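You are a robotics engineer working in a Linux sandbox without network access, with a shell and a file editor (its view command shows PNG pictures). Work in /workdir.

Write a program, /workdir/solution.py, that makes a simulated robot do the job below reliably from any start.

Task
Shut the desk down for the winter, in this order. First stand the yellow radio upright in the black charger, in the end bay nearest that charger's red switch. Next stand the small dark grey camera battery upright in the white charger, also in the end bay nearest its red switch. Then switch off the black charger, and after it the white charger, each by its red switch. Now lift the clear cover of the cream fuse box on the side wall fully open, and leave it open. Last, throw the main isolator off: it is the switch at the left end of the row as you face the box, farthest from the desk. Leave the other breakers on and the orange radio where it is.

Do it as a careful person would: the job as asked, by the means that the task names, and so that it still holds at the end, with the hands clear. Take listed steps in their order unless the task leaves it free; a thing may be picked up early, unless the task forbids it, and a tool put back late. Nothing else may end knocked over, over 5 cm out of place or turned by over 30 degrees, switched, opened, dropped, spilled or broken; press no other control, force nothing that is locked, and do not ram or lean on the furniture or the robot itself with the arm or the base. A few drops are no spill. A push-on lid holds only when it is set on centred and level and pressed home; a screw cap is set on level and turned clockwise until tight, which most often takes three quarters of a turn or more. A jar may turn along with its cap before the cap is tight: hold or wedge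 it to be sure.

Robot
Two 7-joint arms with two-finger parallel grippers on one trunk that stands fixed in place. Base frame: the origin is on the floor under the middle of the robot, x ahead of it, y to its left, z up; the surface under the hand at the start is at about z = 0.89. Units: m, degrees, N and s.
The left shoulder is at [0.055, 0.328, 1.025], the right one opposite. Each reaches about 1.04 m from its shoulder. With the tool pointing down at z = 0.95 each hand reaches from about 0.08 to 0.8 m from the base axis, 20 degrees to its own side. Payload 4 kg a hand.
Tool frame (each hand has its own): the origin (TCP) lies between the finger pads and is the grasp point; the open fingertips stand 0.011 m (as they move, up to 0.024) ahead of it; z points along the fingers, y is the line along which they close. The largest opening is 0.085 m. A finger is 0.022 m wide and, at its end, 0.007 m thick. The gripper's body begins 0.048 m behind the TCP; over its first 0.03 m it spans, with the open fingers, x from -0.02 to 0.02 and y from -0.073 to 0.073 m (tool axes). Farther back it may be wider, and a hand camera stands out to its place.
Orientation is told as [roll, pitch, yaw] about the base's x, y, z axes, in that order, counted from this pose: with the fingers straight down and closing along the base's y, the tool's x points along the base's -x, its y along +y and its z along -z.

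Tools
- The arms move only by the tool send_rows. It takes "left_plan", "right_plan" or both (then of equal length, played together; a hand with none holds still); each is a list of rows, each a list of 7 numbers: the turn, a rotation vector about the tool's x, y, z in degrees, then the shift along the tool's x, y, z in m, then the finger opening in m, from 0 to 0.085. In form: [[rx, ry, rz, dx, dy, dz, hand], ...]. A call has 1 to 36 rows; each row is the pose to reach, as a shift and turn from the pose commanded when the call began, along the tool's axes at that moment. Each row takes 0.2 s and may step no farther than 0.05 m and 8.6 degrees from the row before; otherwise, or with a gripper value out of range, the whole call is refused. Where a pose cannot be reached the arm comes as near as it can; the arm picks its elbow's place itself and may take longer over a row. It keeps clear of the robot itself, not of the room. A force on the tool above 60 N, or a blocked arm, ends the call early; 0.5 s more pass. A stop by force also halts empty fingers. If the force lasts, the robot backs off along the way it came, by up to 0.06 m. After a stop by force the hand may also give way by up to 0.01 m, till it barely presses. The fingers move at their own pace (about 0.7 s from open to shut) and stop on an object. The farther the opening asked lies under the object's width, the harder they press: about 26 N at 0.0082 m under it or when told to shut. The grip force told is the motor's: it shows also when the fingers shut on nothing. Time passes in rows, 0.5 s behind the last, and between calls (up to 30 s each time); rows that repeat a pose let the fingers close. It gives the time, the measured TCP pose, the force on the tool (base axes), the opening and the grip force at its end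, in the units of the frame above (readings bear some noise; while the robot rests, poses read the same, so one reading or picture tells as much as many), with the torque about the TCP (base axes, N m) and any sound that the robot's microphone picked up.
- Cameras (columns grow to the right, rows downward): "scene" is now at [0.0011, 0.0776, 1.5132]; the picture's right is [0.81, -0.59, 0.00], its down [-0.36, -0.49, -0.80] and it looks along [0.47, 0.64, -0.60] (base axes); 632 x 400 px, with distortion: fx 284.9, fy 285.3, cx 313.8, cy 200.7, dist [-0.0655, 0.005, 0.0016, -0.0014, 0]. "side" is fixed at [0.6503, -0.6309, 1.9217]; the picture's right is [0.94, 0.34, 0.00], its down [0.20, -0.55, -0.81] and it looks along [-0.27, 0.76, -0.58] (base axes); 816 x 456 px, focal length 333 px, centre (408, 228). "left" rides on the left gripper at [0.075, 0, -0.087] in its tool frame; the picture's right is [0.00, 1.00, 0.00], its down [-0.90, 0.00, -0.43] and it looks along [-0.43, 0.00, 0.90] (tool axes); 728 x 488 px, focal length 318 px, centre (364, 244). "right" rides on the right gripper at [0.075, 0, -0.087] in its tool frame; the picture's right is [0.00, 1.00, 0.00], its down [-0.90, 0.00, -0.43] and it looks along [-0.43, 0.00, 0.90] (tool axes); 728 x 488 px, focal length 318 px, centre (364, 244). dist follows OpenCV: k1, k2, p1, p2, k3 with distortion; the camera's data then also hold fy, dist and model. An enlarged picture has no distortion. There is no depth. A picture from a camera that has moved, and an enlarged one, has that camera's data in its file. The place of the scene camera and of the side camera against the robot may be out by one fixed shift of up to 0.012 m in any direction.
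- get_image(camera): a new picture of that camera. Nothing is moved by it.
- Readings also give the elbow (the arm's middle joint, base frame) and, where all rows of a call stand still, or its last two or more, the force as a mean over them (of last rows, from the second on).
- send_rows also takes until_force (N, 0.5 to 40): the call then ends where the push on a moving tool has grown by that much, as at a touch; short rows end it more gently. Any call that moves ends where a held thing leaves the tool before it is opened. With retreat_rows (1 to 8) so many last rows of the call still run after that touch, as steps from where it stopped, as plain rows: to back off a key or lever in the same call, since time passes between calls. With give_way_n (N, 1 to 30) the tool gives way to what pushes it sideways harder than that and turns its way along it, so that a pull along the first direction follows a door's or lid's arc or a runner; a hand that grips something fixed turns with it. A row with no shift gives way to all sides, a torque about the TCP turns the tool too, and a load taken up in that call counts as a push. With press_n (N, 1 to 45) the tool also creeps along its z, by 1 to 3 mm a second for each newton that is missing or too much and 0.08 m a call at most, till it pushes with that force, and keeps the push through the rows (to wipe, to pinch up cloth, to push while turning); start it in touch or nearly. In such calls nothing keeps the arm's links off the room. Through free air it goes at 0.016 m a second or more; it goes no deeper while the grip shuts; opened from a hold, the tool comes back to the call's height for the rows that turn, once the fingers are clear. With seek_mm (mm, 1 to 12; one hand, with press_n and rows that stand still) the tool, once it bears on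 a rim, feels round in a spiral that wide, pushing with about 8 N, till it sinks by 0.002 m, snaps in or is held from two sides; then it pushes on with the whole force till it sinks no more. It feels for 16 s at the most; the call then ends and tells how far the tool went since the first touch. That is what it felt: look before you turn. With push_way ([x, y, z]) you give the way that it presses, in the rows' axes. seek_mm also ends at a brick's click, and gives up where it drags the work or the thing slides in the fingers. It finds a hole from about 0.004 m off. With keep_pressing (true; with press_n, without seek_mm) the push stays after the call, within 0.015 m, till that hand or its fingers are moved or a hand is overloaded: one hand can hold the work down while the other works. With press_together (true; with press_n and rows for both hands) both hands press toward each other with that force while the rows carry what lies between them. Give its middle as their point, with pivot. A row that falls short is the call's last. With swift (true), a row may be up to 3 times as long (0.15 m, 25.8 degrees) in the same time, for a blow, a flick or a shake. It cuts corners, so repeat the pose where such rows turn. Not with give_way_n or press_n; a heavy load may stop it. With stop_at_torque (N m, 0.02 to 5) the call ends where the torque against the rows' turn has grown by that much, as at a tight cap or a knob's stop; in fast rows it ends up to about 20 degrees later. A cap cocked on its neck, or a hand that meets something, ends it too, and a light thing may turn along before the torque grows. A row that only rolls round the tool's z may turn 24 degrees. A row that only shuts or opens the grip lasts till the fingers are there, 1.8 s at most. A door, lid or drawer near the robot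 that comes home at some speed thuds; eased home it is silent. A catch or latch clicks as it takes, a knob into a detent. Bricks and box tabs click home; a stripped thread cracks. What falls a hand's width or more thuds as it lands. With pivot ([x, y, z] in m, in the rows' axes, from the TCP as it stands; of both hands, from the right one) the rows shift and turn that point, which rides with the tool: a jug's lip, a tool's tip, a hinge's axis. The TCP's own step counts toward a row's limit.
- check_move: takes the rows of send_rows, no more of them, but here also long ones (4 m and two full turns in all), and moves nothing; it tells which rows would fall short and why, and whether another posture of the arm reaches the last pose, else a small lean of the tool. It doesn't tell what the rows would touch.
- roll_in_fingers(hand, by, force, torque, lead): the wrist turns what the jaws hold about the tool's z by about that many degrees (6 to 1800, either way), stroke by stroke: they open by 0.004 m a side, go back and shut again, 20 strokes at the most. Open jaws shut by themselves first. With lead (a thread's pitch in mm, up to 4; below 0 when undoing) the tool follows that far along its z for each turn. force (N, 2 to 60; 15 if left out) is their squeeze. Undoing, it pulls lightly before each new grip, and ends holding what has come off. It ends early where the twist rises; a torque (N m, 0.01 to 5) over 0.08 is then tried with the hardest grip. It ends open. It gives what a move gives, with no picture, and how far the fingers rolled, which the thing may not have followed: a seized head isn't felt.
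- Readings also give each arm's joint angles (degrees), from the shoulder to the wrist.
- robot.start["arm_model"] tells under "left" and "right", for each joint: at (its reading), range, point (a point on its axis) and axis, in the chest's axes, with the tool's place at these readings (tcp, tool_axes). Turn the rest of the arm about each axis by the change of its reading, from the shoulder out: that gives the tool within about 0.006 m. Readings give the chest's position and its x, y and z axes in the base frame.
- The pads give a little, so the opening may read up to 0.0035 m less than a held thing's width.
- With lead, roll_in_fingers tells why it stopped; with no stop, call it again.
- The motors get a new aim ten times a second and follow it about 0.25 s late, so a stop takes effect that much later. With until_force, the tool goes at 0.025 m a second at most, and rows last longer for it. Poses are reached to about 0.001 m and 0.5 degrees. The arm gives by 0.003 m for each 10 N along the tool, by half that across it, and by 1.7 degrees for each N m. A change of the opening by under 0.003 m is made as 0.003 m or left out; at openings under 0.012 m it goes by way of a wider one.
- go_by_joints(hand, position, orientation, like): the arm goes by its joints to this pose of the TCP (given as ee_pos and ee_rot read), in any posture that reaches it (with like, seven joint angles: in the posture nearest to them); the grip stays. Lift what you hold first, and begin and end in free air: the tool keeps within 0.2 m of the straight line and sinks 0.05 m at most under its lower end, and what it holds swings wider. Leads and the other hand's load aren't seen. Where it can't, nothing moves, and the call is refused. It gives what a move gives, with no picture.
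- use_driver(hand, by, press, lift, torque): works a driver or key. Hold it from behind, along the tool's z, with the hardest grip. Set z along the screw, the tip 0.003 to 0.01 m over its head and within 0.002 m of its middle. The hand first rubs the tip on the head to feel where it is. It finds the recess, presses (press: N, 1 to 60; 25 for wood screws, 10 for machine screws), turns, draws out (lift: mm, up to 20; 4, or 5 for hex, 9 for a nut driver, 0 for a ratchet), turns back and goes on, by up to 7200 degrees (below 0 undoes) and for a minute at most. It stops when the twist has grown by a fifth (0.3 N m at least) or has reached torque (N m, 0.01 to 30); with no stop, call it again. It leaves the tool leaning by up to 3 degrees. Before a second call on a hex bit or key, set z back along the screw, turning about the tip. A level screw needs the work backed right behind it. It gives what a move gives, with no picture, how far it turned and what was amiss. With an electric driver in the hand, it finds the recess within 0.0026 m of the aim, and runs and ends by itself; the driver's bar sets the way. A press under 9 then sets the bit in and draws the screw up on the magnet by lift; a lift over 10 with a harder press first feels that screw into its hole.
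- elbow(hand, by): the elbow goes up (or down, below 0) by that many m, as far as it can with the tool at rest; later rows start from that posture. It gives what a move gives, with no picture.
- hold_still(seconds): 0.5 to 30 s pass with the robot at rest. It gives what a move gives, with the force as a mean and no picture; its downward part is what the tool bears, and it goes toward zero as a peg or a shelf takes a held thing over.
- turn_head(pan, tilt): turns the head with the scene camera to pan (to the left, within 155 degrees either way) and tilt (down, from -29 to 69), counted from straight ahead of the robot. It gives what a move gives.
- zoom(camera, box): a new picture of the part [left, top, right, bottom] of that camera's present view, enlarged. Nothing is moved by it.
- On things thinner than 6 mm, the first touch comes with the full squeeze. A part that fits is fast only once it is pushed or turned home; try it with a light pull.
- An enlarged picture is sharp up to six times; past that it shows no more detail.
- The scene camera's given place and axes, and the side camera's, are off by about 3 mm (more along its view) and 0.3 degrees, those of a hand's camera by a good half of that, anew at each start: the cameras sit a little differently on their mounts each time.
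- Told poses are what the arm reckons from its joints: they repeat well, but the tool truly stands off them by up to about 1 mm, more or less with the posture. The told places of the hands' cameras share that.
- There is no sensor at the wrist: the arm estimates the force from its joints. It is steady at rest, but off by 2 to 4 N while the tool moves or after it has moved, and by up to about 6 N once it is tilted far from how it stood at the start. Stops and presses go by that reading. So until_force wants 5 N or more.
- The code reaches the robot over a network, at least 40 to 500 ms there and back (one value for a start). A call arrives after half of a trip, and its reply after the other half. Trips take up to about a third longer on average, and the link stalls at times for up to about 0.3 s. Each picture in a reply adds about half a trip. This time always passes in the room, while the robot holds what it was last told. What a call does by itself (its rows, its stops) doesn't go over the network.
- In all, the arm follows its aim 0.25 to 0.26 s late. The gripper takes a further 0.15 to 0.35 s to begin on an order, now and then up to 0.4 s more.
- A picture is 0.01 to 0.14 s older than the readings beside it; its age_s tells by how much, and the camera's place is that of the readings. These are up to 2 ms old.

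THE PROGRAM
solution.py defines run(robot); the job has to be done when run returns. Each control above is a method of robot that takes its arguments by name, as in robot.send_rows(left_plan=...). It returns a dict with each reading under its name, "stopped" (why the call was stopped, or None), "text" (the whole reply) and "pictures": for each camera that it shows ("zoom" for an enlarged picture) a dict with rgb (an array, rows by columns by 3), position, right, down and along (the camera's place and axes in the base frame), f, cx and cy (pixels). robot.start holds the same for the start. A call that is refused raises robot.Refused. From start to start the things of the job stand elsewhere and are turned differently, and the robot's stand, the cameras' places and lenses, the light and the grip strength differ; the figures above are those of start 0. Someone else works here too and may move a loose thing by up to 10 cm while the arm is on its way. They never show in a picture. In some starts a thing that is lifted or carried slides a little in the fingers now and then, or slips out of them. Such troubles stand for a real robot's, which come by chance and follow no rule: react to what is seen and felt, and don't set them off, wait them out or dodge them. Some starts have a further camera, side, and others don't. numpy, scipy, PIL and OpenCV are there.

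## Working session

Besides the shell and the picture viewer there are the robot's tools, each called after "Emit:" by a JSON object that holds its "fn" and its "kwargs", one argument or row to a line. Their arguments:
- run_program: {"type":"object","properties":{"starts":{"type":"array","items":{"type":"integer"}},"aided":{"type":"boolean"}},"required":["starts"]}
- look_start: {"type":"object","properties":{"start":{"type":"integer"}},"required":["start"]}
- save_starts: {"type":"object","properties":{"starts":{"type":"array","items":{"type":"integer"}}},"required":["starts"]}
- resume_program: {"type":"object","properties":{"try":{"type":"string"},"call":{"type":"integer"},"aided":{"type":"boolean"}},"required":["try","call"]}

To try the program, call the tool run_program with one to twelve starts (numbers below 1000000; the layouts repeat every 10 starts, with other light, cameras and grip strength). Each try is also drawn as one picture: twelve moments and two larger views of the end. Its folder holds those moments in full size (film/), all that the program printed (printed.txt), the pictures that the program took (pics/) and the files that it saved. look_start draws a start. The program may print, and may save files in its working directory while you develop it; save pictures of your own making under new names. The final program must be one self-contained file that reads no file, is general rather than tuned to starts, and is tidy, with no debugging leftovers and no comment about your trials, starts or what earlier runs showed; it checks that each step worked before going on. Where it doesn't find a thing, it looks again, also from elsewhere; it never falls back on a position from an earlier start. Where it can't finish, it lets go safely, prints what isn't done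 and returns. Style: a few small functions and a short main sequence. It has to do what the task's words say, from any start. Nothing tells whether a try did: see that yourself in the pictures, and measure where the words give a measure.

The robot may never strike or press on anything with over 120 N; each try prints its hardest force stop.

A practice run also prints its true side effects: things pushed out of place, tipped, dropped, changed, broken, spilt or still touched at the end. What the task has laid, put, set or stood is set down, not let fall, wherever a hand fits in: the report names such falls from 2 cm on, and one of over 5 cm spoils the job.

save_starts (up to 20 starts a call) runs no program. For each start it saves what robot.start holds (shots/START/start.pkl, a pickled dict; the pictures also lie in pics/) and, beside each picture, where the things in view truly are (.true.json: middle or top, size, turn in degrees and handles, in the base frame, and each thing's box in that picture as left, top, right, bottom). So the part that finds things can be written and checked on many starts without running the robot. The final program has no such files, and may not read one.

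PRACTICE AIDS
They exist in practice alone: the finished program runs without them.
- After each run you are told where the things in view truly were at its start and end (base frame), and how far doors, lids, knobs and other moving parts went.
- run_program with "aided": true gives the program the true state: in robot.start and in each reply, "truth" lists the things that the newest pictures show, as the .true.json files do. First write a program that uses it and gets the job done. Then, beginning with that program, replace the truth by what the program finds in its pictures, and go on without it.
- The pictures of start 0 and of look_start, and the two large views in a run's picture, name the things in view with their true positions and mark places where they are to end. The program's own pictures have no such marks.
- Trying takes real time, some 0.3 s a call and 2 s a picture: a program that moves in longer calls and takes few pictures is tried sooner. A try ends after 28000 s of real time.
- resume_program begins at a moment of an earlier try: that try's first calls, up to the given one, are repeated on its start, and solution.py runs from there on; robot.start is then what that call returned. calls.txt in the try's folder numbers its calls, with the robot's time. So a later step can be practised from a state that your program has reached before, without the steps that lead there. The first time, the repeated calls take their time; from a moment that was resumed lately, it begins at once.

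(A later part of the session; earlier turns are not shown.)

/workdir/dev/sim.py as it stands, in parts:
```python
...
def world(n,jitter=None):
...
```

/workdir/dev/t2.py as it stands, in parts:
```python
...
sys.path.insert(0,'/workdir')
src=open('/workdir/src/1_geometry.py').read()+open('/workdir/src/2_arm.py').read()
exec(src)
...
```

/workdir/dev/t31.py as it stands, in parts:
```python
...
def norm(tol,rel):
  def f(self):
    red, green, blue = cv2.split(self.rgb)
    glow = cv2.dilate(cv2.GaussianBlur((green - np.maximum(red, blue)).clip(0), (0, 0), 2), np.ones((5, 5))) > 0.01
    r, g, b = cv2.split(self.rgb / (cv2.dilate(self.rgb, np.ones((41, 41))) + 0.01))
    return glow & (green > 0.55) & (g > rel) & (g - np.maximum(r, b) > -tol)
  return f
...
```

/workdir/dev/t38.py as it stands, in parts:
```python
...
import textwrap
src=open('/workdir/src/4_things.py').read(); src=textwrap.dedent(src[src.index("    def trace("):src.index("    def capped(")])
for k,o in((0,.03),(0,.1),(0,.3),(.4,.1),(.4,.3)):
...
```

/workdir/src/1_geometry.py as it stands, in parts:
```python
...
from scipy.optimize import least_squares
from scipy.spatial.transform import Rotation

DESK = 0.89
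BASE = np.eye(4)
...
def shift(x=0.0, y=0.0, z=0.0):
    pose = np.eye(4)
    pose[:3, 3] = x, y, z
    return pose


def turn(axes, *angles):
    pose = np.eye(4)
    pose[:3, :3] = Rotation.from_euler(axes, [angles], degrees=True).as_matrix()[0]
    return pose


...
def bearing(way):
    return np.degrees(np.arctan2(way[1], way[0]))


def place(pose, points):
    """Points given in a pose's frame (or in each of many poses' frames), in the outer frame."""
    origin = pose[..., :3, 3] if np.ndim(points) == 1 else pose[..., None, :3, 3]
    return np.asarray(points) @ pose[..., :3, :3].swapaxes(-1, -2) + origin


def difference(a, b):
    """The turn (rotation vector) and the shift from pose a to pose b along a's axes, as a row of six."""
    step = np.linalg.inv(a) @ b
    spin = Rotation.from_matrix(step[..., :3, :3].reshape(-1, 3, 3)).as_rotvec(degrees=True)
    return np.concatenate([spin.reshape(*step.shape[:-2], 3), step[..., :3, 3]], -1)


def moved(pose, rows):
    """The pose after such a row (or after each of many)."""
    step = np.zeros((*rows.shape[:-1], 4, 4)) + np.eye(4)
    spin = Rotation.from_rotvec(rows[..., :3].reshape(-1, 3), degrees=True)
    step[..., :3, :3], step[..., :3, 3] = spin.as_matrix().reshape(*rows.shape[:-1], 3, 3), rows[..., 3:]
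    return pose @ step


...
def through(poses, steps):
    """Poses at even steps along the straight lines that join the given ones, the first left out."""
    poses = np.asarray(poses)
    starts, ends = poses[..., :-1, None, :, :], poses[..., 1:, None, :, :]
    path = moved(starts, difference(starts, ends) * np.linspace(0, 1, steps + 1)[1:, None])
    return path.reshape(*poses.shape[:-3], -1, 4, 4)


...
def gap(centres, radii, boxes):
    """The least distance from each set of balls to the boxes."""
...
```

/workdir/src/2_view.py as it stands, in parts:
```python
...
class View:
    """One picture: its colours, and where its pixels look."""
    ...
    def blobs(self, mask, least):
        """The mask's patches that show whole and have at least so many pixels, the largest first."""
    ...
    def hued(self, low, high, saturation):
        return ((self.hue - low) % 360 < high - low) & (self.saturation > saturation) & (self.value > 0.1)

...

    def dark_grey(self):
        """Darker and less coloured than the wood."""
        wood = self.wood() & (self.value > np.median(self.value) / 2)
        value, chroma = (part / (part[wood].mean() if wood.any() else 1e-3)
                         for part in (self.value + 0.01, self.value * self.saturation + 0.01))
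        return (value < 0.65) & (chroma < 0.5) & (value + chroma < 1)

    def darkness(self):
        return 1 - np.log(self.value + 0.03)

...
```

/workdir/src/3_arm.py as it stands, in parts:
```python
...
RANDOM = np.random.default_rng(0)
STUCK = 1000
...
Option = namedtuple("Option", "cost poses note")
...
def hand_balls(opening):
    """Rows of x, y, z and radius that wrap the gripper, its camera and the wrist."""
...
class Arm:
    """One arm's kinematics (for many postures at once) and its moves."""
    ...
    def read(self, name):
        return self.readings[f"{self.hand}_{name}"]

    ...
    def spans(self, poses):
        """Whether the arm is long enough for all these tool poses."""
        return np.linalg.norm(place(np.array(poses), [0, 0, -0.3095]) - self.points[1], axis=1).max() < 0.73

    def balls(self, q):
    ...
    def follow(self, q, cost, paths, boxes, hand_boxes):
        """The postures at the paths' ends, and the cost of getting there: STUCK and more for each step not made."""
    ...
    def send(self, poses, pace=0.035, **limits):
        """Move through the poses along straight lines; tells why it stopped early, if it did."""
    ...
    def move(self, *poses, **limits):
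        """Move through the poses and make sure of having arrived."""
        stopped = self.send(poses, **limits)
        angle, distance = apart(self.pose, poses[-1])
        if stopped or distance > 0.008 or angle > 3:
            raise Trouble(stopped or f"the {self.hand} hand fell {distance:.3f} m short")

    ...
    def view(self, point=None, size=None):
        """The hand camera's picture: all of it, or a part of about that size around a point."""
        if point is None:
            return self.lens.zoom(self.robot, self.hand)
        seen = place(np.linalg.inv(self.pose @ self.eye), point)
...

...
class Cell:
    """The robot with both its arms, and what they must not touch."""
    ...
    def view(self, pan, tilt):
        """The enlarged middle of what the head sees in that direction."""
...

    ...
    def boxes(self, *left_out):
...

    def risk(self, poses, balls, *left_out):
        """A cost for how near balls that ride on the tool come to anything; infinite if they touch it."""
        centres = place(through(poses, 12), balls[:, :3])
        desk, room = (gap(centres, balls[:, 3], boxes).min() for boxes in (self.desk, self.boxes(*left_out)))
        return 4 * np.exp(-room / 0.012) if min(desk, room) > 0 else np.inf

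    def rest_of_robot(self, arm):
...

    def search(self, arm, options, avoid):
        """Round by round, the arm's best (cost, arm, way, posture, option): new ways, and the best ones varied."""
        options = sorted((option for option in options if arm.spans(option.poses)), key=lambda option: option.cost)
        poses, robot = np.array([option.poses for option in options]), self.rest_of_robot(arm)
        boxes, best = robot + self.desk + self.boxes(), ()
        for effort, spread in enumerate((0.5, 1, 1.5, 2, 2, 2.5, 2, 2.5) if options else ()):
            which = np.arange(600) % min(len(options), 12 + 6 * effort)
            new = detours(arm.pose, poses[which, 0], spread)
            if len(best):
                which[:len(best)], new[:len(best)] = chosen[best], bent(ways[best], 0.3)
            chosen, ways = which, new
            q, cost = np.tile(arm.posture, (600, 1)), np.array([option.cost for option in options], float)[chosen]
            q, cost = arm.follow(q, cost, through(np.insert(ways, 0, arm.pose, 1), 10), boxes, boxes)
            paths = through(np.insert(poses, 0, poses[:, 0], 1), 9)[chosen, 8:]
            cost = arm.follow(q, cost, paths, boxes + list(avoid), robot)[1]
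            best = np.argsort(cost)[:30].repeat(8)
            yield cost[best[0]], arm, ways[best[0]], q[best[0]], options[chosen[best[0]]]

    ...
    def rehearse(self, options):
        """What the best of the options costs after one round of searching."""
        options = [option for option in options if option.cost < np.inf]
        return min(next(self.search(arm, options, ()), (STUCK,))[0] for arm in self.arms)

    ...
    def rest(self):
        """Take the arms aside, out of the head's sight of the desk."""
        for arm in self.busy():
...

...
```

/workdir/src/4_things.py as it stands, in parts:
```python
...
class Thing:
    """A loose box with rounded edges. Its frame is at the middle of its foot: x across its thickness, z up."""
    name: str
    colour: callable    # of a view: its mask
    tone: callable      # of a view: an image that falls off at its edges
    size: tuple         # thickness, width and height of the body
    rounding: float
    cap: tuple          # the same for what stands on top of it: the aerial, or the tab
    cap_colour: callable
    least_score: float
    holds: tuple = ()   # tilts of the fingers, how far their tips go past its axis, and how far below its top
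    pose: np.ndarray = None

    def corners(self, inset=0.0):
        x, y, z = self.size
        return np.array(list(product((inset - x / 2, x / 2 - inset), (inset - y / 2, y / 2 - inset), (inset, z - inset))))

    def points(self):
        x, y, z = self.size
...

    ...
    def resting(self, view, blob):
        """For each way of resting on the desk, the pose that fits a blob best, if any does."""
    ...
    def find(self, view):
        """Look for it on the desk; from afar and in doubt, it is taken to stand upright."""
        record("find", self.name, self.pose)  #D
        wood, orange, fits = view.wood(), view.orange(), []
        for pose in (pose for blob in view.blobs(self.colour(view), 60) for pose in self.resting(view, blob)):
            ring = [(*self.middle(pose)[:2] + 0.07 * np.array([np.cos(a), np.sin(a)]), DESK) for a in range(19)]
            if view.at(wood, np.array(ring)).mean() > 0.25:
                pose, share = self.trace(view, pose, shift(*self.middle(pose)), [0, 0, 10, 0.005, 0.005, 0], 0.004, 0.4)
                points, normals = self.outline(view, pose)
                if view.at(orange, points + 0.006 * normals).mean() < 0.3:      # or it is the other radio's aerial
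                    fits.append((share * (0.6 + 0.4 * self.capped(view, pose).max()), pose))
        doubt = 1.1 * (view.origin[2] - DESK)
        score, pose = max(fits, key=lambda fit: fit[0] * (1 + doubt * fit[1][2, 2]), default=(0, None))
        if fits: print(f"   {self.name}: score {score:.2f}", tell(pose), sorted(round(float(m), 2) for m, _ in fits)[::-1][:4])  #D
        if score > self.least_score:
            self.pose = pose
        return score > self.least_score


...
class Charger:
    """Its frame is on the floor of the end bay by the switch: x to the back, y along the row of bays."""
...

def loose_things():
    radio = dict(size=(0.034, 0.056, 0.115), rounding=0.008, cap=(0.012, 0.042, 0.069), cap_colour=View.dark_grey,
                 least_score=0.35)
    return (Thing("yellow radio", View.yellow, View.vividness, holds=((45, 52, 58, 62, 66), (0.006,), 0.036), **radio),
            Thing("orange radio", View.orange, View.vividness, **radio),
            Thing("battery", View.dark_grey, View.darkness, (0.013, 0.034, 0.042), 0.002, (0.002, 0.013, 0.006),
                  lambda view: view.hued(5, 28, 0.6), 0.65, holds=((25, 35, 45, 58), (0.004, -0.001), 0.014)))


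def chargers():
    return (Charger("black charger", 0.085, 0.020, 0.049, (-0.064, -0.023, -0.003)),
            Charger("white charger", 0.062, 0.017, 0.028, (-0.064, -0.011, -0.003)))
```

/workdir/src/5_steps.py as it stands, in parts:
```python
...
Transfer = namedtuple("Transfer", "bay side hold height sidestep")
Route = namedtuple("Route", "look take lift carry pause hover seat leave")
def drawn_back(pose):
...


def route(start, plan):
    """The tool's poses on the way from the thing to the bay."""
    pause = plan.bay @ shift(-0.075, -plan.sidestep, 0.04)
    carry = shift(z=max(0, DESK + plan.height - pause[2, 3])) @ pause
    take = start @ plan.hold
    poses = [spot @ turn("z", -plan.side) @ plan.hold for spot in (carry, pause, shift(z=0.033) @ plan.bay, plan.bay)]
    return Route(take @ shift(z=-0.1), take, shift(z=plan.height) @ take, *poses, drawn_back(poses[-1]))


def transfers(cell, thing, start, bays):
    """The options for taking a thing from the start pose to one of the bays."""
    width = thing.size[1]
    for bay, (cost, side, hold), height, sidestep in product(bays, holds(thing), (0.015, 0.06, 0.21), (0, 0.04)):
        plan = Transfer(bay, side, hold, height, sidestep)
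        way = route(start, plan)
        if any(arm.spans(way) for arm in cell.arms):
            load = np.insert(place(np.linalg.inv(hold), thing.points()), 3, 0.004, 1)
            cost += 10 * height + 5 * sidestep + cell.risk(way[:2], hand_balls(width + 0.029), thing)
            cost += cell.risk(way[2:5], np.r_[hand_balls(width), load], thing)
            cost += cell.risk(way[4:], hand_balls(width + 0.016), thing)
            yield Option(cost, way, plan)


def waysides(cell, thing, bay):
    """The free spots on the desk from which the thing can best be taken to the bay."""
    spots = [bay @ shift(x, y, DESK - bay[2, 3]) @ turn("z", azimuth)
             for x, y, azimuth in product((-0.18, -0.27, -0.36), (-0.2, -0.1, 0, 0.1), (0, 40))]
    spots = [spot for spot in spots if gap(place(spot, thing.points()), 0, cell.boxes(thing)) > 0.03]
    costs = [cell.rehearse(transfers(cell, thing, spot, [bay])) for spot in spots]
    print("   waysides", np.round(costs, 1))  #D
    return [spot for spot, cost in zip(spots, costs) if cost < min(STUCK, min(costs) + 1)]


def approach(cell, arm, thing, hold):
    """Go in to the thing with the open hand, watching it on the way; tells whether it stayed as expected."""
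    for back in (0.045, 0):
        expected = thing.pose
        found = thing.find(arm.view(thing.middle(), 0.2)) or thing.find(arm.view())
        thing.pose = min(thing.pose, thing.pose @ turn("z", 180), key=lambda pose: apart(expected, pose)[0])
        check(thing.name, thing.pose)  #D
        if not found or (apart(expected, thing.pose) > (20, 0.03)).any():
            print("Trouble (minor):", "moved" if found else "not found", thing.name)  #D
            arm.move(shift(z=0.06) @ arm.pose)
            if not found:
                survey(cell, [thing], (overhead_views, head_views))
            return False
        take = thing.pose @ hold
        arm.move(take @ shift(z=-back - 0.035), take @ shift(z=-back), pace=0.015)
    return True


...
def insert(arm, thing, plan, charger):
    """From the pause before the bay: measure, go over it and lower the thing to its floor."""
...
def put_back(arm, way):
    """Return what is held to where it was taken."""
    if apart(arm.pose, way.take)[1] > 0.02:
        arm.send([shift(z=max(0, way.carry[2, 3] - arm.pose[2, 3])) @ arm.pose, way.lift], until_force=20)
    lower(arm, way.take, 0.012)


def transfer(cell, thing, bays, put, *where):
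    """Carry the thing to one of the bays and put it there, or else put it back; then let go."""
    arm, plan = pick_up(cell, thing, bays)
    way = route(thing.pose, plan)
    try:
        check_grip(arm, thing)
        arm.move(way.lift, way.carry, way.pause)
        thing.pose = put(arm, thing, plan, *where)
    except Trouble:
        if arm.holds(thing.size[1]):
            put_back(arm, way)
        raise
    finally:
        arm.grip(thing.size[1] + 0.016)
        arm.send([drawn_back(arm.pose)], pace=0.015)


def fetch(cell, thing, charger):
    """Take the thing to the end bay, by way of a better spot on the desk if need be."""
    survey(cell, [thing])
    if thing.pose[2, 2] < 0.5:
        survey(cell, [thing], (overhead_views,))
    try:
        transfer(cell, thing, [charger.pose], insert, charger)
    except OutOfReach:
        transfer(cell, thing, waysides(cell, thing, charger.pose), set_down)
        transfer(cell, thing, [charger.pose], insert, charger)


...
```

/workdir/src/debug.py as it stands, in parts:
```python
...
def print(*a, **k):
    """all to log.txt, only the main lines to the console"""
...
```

```bash
cd /workdir; python3 - <<'EOF'
def rep(a,b):
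    global s
    assert s.count(a)==1,(a,s.count(a)); s=s.replace(a,b)
p='src/2_view.py'; s=open(p).read()
rep('''    def dark_grey(self):
''','''    def dark_grey(self, lightest=0.65):
''')
rep("(value < 0.65) &","(value < lightest) &")
rep('''    def darkness(self):''','''    def near_black(self):
        return self.dark_grey(0.45)

    def darkness(self):''')
open(p,'w').write(s)

p='src/4_things.py'; s=open(p).read()
rep("    colour: callable    # of a view: its mask\n","    colours: tuple      # each of a view: its mask\n")
rep('''        for pose in (pose for blob in view.blobs(self.colour(view), 60) for pose in self.resting(view, blob)):
''','''        blobs = [blob for colour in self.colours for blob in view.blobs(colour(view), 60)]
        known = [] if self.pose is None else [self.pose]
        for pose in [pose for blob in blobs for pose in self.resting(view, blob)] + known:
''')
a=s.index("def loose_things"); b=s.index("def chargers")
s=s[:a]+'''def loose_things():
    radio = dict(tone=View.vividness, size=(0.034, 0.056, 0.115), rounding=0.008, cap=(0.012, 0.042, 0.069),
                 cap_colour=View.dark_grey, least_score=0.4, holds=((45, 52, 58, 62, 66, 85), (0.006,), 0.036))
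    battery = dict(tone=View.darkness, size=(0.013, 0.034, 0.042), rounding=0.002, cap=(0.002, 0.013, 0.006),
                   cap_colour=lambda view: view.hued(5, 28, 0.6), least_score=0.65,
                   holds=((25, 35, 45, 58, 80), (0.004, -0.001), 0.014))
    return (Thing("yellow radio", [View.yellow], **radio), Thing("orange radio", [View.orange], **radio),
            Thing("battery", [View.dark_grey, View.near_black], **battery))


'''+s[b:]
rep("    colours: tuple      # each","    colours: list       # each")
rep("    holds: tuple = ()   # tilts","    holds: tuple        # tilts")
open(p,'w').write(s)

p='src/3_arm.py'; s=open(p).read()
rep('''        return np.linalg.norm(place(np.array(poses), [0, 0, -0.3095]) - self.points[1], axis=1).max() < 0.73
''','''        stretch = np.linalg.norm(place(np.array(poses), [0, 0, -0.3095]) - self.points[1], axis=1)
        return 0.27 < stretch.min() and stretch.max() < 0.73
''')
rep("Whether the arm is long enough for all these tool poses.","Whether the arm can fold and stretch to all these tool poses.")
rep("for boxes in (self.desk, self.boxes(*left_out)))","for boxes in (self.desk, self.body + self.boxes(*left_out)))")
rep('''        options = sorted((option for option in options if arm.spans(option.poses)), key=lambda option: option.cost)
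        poses, robot = np.array([option.poses for option in options]), self.rest_of_robot(arm)
''','''        options = [option for option in options if option.cost < np.inf and arm.spans(option.poses)]
        poses, costs = np.array([option.poses for option in options]), np.array([option.cost for option in options], float)
        robot = self.rest_of_robot(arm)
''')
rep('''            which = np.arange(600) % min(len(options), 12 + 6 * effort)
''','''            which = RANDOM.choice(len(options), 600, p=softmax(-costs / (1 + effort)))
''')
rep('''            q, cost = np.tile(arm.posture, (600, 1)), np.array([option.cost for option in options], float)[chosen]
            q, cost = arm.follow(q, cost, through(np.insert(ways, 0, arm.pose, 1), 10), boxes, boxes)
''','''            paths = through(np.insert(ways, 0, arm.pose, 1), 10)
            q, cost = arm.follow(np.tile(arm.posture, (600, 1)), costs[chosen], paths, boxes, boxes)
''')
rep('''        options = [option for option in options if option.cost < np.inf]
        return min(next''','''        return min(next''')
open(p,'w').write(s)
p='src/1_geometry.py'; s=open(p).read()
rep("from scipy.spatial.transform import Rotation\n","from scipy.spatial.transform import Rotation\nfrom scipy.special import softmax\n")
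open(p,'w').write(s)

p='src/5_steps.py'; s=open(p).read()
a=s.index("def route("); b=s.index("def approach(")
s=s[:a]+'''def route(start, plan):
    """The tool's poses on the way from the thing to the bay: level at the plan's height, then to a pause before it."""
    take = start @ plan.hold
    lift = shift(z=plan.height) @ take
    pause, seat = (plan.bay @ offset @ turn("z", -plan.side) @ plan.hold
                   for offset in (shift(-0.075, -plan.sidestep, 0.04), BASE))
    rise = pause[2, 3] - lift[2, 3]
    level = difference(lift, shift(z=-rise) @ pause)
    carry = moved(lift, level * np.clip(1 - 2 * rise / np.linalg.norm(level[3:]), 0, 1))
    return Route(take @ shift(z=-0.1), take, lift, carry, pause, shift(z=0.033) @ seat, seat, drawn_back(seat))


def transfers(cell, thing, start, bays):
    """The options for taking a thing from the start pose to one of the bays."""
    width, options = thing.size[1], []
    for bay, (cost, side, hold), height, sidestep in product(bays, holds(thing), (0.015, 0.06, 0.12, 0.21), (0, 0.04)):
        plan = Transfer(bay, side, hold, height, sidestep)
        way = route(start, plan)
        if way.take[2, 2] < 0 and any(arm.spans(way) for arm in cell.arms):
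            load = np.insert(place(np.linalg.inv(hold), thing.points()), 3, 0.004, 1)
            cost += 15 * height + 5 * sidestep + cell.risk(way[:2], hand_balls(width + 0.029), thing)
            cost += cell.risk(way[2:5], np.r_[hand_balls(width), load], thing)
            cost += cell.risk(way[4:], hand_balls(width + 0.016), thing)
            options.append(Option(cost, way, plan))
    return options


def waysides(cell, thing, bay, attitudes):
    """The free spots on the desk from which the thing, in one of these attitudes, can best be taken to the bay."""
    spots = [bay @ shift(x, y, DESK - bay[2, 3]) @ attitude
             for x, y, attitude in product((-0.18, -0.27, -0.36), (-0.2, -0.1, 0, 0.1), attitudes)]
    spots = [spot for spot in spots if gap(place(spot, thing.points()), 0, cell.boxes(thing)) > 0.03]
    costs = [cell.rehearse(transfers(cell, thing, spot, [bay])) for spot in spots]
    print("   waysides", np.round(costs, 1))  #D
    return [spot for spot, cost in zip(spots, costs) if cost < min(STUCK, min(costs) + 1)]


'''+s[b:]
rep("        arm.move(way.lift, way.carry, way.pause)\n","        arm.move(way.lift, way.carry, way.pause, pace=0.02)\n")
rep('''        arm.send([shift(z=max(0, way.carry[2, 3] - arm.pose[2, 3])) @ arm.pose, way.lift], until_force=20)
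''','''        raised = shift(z=max(0, way.pause[2, 3] - arm.pose[2, 3])) @ arm.pose
        arm.send([raised, way.carry, way.lift], until_force=20)
''')
rep('''def fetch(cell, thing, charger):''','''def set_aside(cell, thing, bay):
    """Move the thing to a better spot on the desk: upright, or if that cannot be done, lying."""
    standing = [turn("z", azimuth) for azimuth in (0, 40)]
    lying = [shift(z=thing.size[0] / 2) @ turn("yz", 90, azimuth) for azimuth in (0, 90, -90)]
    try:
        transfer(cell, thing, waysides(cell, thing, bay, standing), set_down)
    except OutOfReach:
        transfer(cell, thing, waysides(cell, thing, bay, lying), set_down)


def fetch(cell, thing, charger):''')
rep('''        transfer(cell, thing, waysides(cell, thing, charger.pose), set_down)
''','''        set_aside(cell, thing, charger.pose)
''')
open(p,'w').write(s)
EOF
cd dev; cat > s1.py <<'EOF'
# stress: fetch from random poses.  s1.py seed count lying(0/1) thing(r/b)
exec(open('/workdir/dev/e2e.py').read().split("def rehearse")[0])
g=globals()
Arm.view=lambda *a:None; Thing.find=lambda *a:True; Charger.refit=lambda *a:None; Charger.charges=lambda *a:True; Cell.view=lambda *a:None; Charger.find=lambda *a:True
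g['seen_hold']=lambda a,t,h:h; g['survey']=lambda cell,*a:cell.rest()
def lower(arm,seat,depth): arm.send([seat]); return 0
Arm.holds=lambda *a:True
seed,count,lying,kind=int(sys.argv[1]),int(sys.argv[2]),int(sys.argv[3]),sys.argv[4]
rng=np.random.default_rng(seed)
for k in range(count):
    n=int(rng.integers(10)); buf=io.StringIO(); t=time.time()
    with contextlib.redirect_stdout(io.StringIO()): cell,yel,ora,bat,black,white,R=world(n)
    th,ch=(yel,black) if kind=='r' else (bat,white)
    if kind=='b': cell.things.remove(yel); black.load=yel
    while 1:
        if lying: f=rng.random(); xy=th.pose[:3,3]*(1-f)+f*place(ch.pose,[-.12,0,0])+rng.normal(size=3)*.02
        else: a=rng.random()*6.28; xy=th.pose[:3,3]+.1*np.array([np.cos(a),np.sin(a),0])*rng.uniform(.5,1)
        p=shift(*xy[:2],DESK)@turn('z',rng.uniform(0,360))
        if lying: p=p@shift(z=th.size[0]/2)@turn('y',90)@turn('z',180*rng.integers(2))
        if gap(place(p,th.points()),0,cell.boxes(th))>(.005 if lying else .02) and place(np.linalg.inv(R),p[:3,3])[0]>.23: break
    th.pose=p; res='FAIL'
    with contextlib.redirect_stdout(buf):
        for tr in range(2):
            try: fetch(cell,th,ch); res='ok'; break
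            except Trouble as e: print('Trouble',e)
    out=[]
    for l in buf.getvalue().split('\n'):
        w=l.split()
        if l.startswith('   plan'): out.append(w[1][0]+w[2][1:]+':'+w[4].split('.')[0])
        elif l.startswith('Trouble'): out.append('['+l[8:30]+']')
        elif l.startswith('   waysides'): out.append('W')
    q=np.linalg.inv(R)@p
    print(n,res,f'{time.time()-t:.0f}s',q[:2,3].round(2),round(bearing(q[:3,2 if lying else 1])),' '.join(out),flush=True)
EOF
export OMP_NUM_THREADS=1; (timeout 570 python3 s1.py 0 20 1 b > /tmp/a.txt 2>&1 &  timeout 570 python3 s1.py 0 20 1 r > /tmp/b.txt 2>&1; wait); cat /tmp/a.txt; echo; cat /tmp/b.txt
```

```text
8 ok 3s [0.54 0.13] 122 l1:9
3 FAIL 56s [0.55 0.14] -15 W W [it is out of reach] W W [it is out of reach]
7 ok 3s [0.43 0.17] 99 r2:11
4 ok 56s [0.54 0.11] 71 W W l0:7 l1:10
0 ok 29s [0.46 0.12] -21 W W l1:6 l0:10
3 ok 31s [0.37 0.2 ] 29 W W r2:7 r1:11
4 ok 3s [0.58 0.18] 166 l1:10
7 FAIL 78s [0.5  0.12] -51 W W [it is out of reach] W W [it is out of reach]
7 ok 31s [0.56 0.11] 33 W W r1:13 r2:11
0 ok 67s [0.53 0.08] -10 W W [it is out of reach] W W l1:8 l0:10
8 FAIL 55s [0.55 0.06] -28 W W [it is out of reach] W W [it is out of reach]
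2 FAIL 50s [0.57 0.05] -96 W W [it is out of reach] W W [it is out of reach]
6 ok 2s [0.38 0.38] -130 r1:11
9 ok 3s [0.46 0.07] -160 r2:14
9 ok 3s [0.54 0.04] 126 r1:9
1 ok 1s [0.44 0.25] -113 r0:10
2 ok 2s [0.57 0.07] 133 l1:10
5 FAIL 52s [0.54 0.15] -32 W W [it is out of reach] W W [it is out of reach]
0 ok 3s [0.52 0.06] 131 l1:10
0 ok 39s [0.48 0.1 ] 46 W W l1:6 l1:10

8 ok 51s [0.46 0.32] -31 W W l2:6 l0:1 l2:8
5 ok 4s [0.47 0.37] -119 l1:13
5 ok 3s [0.51 0.39] -113 l1:9
9 ok 2s [0.51 0.43] -126 r1:6
3 ok 2s [0.52 0.37] -109 r0:7
2 FAIL 64s [0.55 0.41] 82 W W [it is out of reach] W W [it is out of reach]
7 ok 14s [0.36 0.37] 1 W W r0:6 r0:5
0 FAIL 49s [0.49 0.36] 83 W W [it is out of reach] W W [it is out of reach]
7 ok 24s [0.39 0.39] 153 W l0:3 l0:1 r0:6
9 ok 3s [0.41 0.46] -89 r1:6
7 FAIL 31s [0.4 0.4] 27 W W [it is out of reach] W W [it is out of reach]
0 ok 2s [0.51 0.42] -98 l1:6
9 ok 2s [0.55 0.45] -156 r0:7
9 ok 1s [0.4  0.41] -56 r0:6
0 FAIL 42s [0.55 0.42] -57 W W [it is out of reach] W W [it is out of reach]
0 ok 2s [0.55 0.4 ] -161 l1:10
7 ok 2s [0.46 0.41] -89 r1:6
7 FAIL 31s [0.47 0.36] 97 W W [it is out of reach] W W [it is out of reach]
8 ok 2s [0.39 0.3 ] 99 l1:9
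7 FAIL 35s [0.58 0.42] -178 W W [it is out of reach] W W [it is out of reach]
```

```bash
cd /workdir; ls; cat build.sh; wc -l src/*.py; cat src/1_geometry.py src/2_view.py
```

```text
__pycache__
brief.py
build.sh
dev
mont.py
pics
runs
shots
solution.py
src
src_old
start0
summ.py
v
#!/bin/bash
# build.sh        -> debug build;  build.sh final -> clean build;  build.sh x.py -> debug build + x.py
cd /workdir/src
if [ "$1" = final ]; then cat [0-9]_*.py | grep -v '#D$' > ../solution.py; else cat [0-9]_*.py debug.py "$@" > ../solution.py; fi
python3 -m py_compile ../solution.py
  104 src/1_geometry.py
  120 src/2_view.py
  282 src/3_arm.py
  257 src/4_things.py
  402 src/5_steps.py
   50 src/debug.py
   18 src/t_gbj.py
   38 src/t_phys.py
    8 src/t_slip.py
   29 src/t_survey.py
   24 src/t_tog.py
 1332 total
"""Shut the desk down: dock the radio and the battery, switch both chargers off,
open the fuse box and throw its main isolator.

Poses are 4x4 matrices in the base frame; lengths are in m, angles in degrees (joints in rad).
"""
from collections import namedtuple
from contextlib import suppress
from dataclasses import dataclass
from itertools import product, zip_longest
from math import dist

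import cv2
import numpy as np
from scipy.ndimage import map_coordinates
from scipy.optimize import least_squares
from scipy.spatial.transform import Rotation
from scipy.special import softmax

DESK = 0.89
BASE = np.eye(4)
ALL = (-3, 3)


class Trouble(Exception):
    """A step did not work."""


class OutOfReach(Trouble):
    """No arm can make the move."""


# ---------------------------------------------------------------- geometry

def shift(x=0.0, y=0.0, z=0.0):
    pose = np.eye(4)
    pose[:3, 3] = x, y, z
    return pose


def turn(axes, *angles):
    pose = np.eye(4)
    pose[:3, :3] = Rotation.from_euler(axes, [angles], degrees=True).as_matrix()[0]
    return pose


def aim(azimuth, tilt):
    """Fingers swung from straight down by tilt towards azimuth; the camera hangs below them."""
    return turn("yz", 180 - tilt, azimuth)


def bearing(way):
    return np.degrees(np.arctan2(way[1], way[0]))


def place(pose, points):
    """Points given in a pose's frame (or in each of many poses' frames), in the outer frame."""
    origin = pose[..., :3, 3] if np.ndim(points) == 1 else pose[..., None, :3, 3]
    return np.asarray(points) @ pose[..., :3, :3].swapaxes(-1, -2) + origin


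def difference(a, b):
    """The turn (rotation vector) and the shift from pose a to pose b along a's axes, as a row of six."""
    step = np.linalg.inv(a) @ b
    spin = Rotation.from_matrix(step[..., :3, :3].reshape(-1, 3, 3)).as_rotvec(degrees=True)
    return np.concatenate([spin.reshape(*step.shape[:-2], 3), step[..., :3, 3]], -1)


def moved(pose, rows):
    """The pose after such a row (or after each of many)."""
    step = np.zeros((*rows.shape[:-1], 4, 4)) + np.eye(4)
    spin = Rotation.from_rotvec(rows[..., :3].reshape(-1, 3), degrees=True)
    step[..., :3, :3], step[..., :3, 3] = spin.as_matrix().reshape(*rows.shape[:-1], 3, 3), rows[..., 3:]
    return pose @ step


def apart(a, b):
    """The angle and the distance between two poses."""
    return np.linalg.norm(difference(a, b).reshape(2, 3), axis=1)


def through(poses, steps):
    """Poses at even steps along the straight lines that join the given ones, the first left out."""
    poses = np.asarray(poses)
    starts, ends = poses[..., :-1, None, :, :], poses[..., 1:, None, :, :]
    path = moved(starts, difference(starts, ends) * np.linspace(0, 1, steps + 1)[1:, None])
    return path.reshape(*poses.shape[:-3], -1, 4, 4)


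def box(pose, xs, ys, zs):
    """A box given by its spans in a pose's frame, as (middle pose, half sizes)."""
    low, high = np.transpose([xs, ys, zs])
    return pose @ shift(*(low + high) / 2), (high - low) / 2


def gap(centres, radii, boxes):
    """The least distance from each set of balls to the boxes."""
    points = centres.reshape(-1, 3).T
    least = np.ones(points.shape[1])
    for pose, half in boxes:
        out = (np.abs(pose[:3, :3].T @ (points - pose[:3, 3:])) - half[:, None]).clip(0)
        least = np.minimum(least, np.einsum("ij,ij->j", out, out))
    return (np.sqrt(least).reshape(centres.shape[:-1]) - radii).min(-1)


# ---------------------------------------------------------------- pictures

Blob = namedtuple("Blob", "pixels middle")


class View:
    """One picture: its colours, and where its pixels look."""

    def __init__(self, picture):
        self.rgb = picture["rgb"].astype(np.float32) / 255
        self.hue, self.saturation, self.value = cv2.split(
            cv2.cvtColor(cv2.GaussianBlur(self.rgb, (0, 0), 0.7), cv2.COLOR_RGB2HSV))
        self.pose = shift(*picture["position"])
        self.pose[:3, :3] = np.transpose([picture[axis] for axis in ("right", "down", "along")])
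        self.origin, self.size = self.pose[:3, 3], np.array(self.rgb.shape[1::-1])
        self.focus, self.centre = picture["f"], np.array([picture["cx"], picture["cy"]]) - 0.5

    def zoom(self, robot, camera, middle=None, share=1.0):
        """A new picture of this camera: the part around a pixel that spans a share of its view."""
        half = self.size * np.clip(share, 0.17, 1) / 2
        middle = np.clip(self.size / 2 if middle is None else middle, half, self.size - half)
        reply = robot.zoom(camera=camera, box=np.r_[middle - half, middle + half].round().astype(int).tolist())
        noted(reply)  #D
        return View(reply["pictures"]["zoom"])

    def pixels(self, points):
        seen = place(np.linalg.inv(self.pose), points)
        return self.centre + self.focus * seen[..., :2] / np.maximum(seen[..., 2:], 1e-3)

    def rays(self, pixels):
        rays = np.insert((pixels - self.centre) / self.focus, 2, 1, axis=-1) @ self.pose[:3, :3].T
        return rays / np.linalg.norm(rays, axis=-1, keepdims=True)

    def meet(self, pixels, point, normal=(0, 0, 1)):
        """Where the pixels' rays meet the plane through a point."""
        rays = self.rays(pixels)
        return self.origin + rays * (np.dot(point - self.origin, normal) / (rays @ normal))[..., None]

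    def at(self, image, points):
        """An image's values where the points show; zero outside it."""
        return map_coordinates(image.astype(np.float32), np.moveaxis(self.pixels(points), -1, 0)[::-1], order=1)

    def blobs(self, mask, least):
        """The mask's patches that show whole and have at least so many pixels, the largest first."""
        mask = cv2.morphologyEx(mask.astype(np.uint8), cv2.MORPH_CLOSE, np.ones((3, 3)))
        _, labels, stats, middles = cv2.connectedComponentsWithStats(mask)
        found = []
        for k in 1 + np.argsort(-stats[1:, 4])[:60]:
            if stats[k, 4] >= least:
                pixels = np.argwhere(labels == k)[:, ::-1]
                if pixels.min() > 0 and (pixels < self.size - 1).all():
                    found.append(Blob(pixels, middles[k]))
        return found

    def tangents(self, blob):
        """Outward normals of planes through the camera that touch a blob all round."""
        angles = np.linspace(0, 2 * np.pi, 48, endpoint=False)
        ways = np.c_[np.cos(angles), np.sin(angles)]
        reach = ((blob.pixels - self.centre) @ ways.T).max(0) + 0.9
        normals = np.c_[ways, -reach / self.focus] @ self.pose[:3, :3].T
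        return normals / np.linalg.norm(normals, axis=1, keepdims=True)

    def hued(self, low, high, saturation):
        return ((self.hue - low) % 360 < high - low) & (self.saturation > saturation) & (self.value > 0.1)

    def yellow(self):
        return self.hued(32, 65, 0.72)

    def orange(self):
        return self.hued(13, 30, 0.74)

    def wood(self):
        return self.hued(15, 38, 0.25) & (self.saturation < 0.72)

    def dark_grey(self, lightest=0.65):
        """Darker and less coloured than the wood."""
        wood = self.wood() & (self.value > np.median(self.value) / 2)
        value, chroma = (part / (part[wood].mean() if wood.any() else 1e-3)
                         for part in (self.value + 0.01, self.value * self.saturation + 0.01))
        return (value < lightest) & (chroma < 0.5) & (value + chroma < 1)

    def near_black(self):
        return self.dark_grey(0.45)

    def darkness(self):
        return 1 - np.log(self.value + 0.03)

    def vividness(self):
        return 1 + 1.5 * self.value * self.saturation / (self.value + 0.1)

    def reddish(self):
        """Redder than what is around it, as a red thing is even behind tinted plastic."""
        red, green, blue = cv2.split(cv2.GaussianBlur(self.rgb, (0, 0), 1) + 0.02)
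        redness = (128 + 120 * (red - green) / (red + green)).astype(np.uint8)
        return (redness > cv2.medianBlur(redness, 101) + 9.0) & (red - green > 1.5 * (green - blue))

    def lamps(self):
        """The bright cores within a green glow."""
        red, green, blue = cv2.split(self.rgb)
        glow = cv2.GaussianBlur((green - 1.1 * np.maximum(red, blue)).clip(0), (0, 0), 2)
        brightest = cv2.dilate(green, np.ones((41, 41)))
        return (cv2.dilate(glow, np.ones((5, 5))) > 0.004) & (green > np.maximum(0.55, 0.87 * brightest))


def settle(pose, frame, spreads, errors):
    """The pose moved, within about the spreads along a frame's axes, to where its errors are least."""
    rest = np.linalg.inv(frame) @ pose
    free = np.diag(spreads)[np.nonzero(spreads)]
    fit = least_squares(lambda x: np.r_[errors(moved(frame, x @ free) @ rest), x], np.zeros(len(free)),
                        loss="soft_l1", max_nfev=25)
    return moved(frame, fit.x @ free) @ rest


def crossing(origins, rays):
    """The point nearest to the rays, and by how much the worst one misses it."""
    across = np.eye(3) - np.einsum("ni,nj->nij", rays, rays)
    point = np.linalg.solve(across.sum(0), np.einsum("nij,nj->i", across, origins))
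    return point, np.linalg.norm(np.cross(point - origins, rays), axis=1).max()
```

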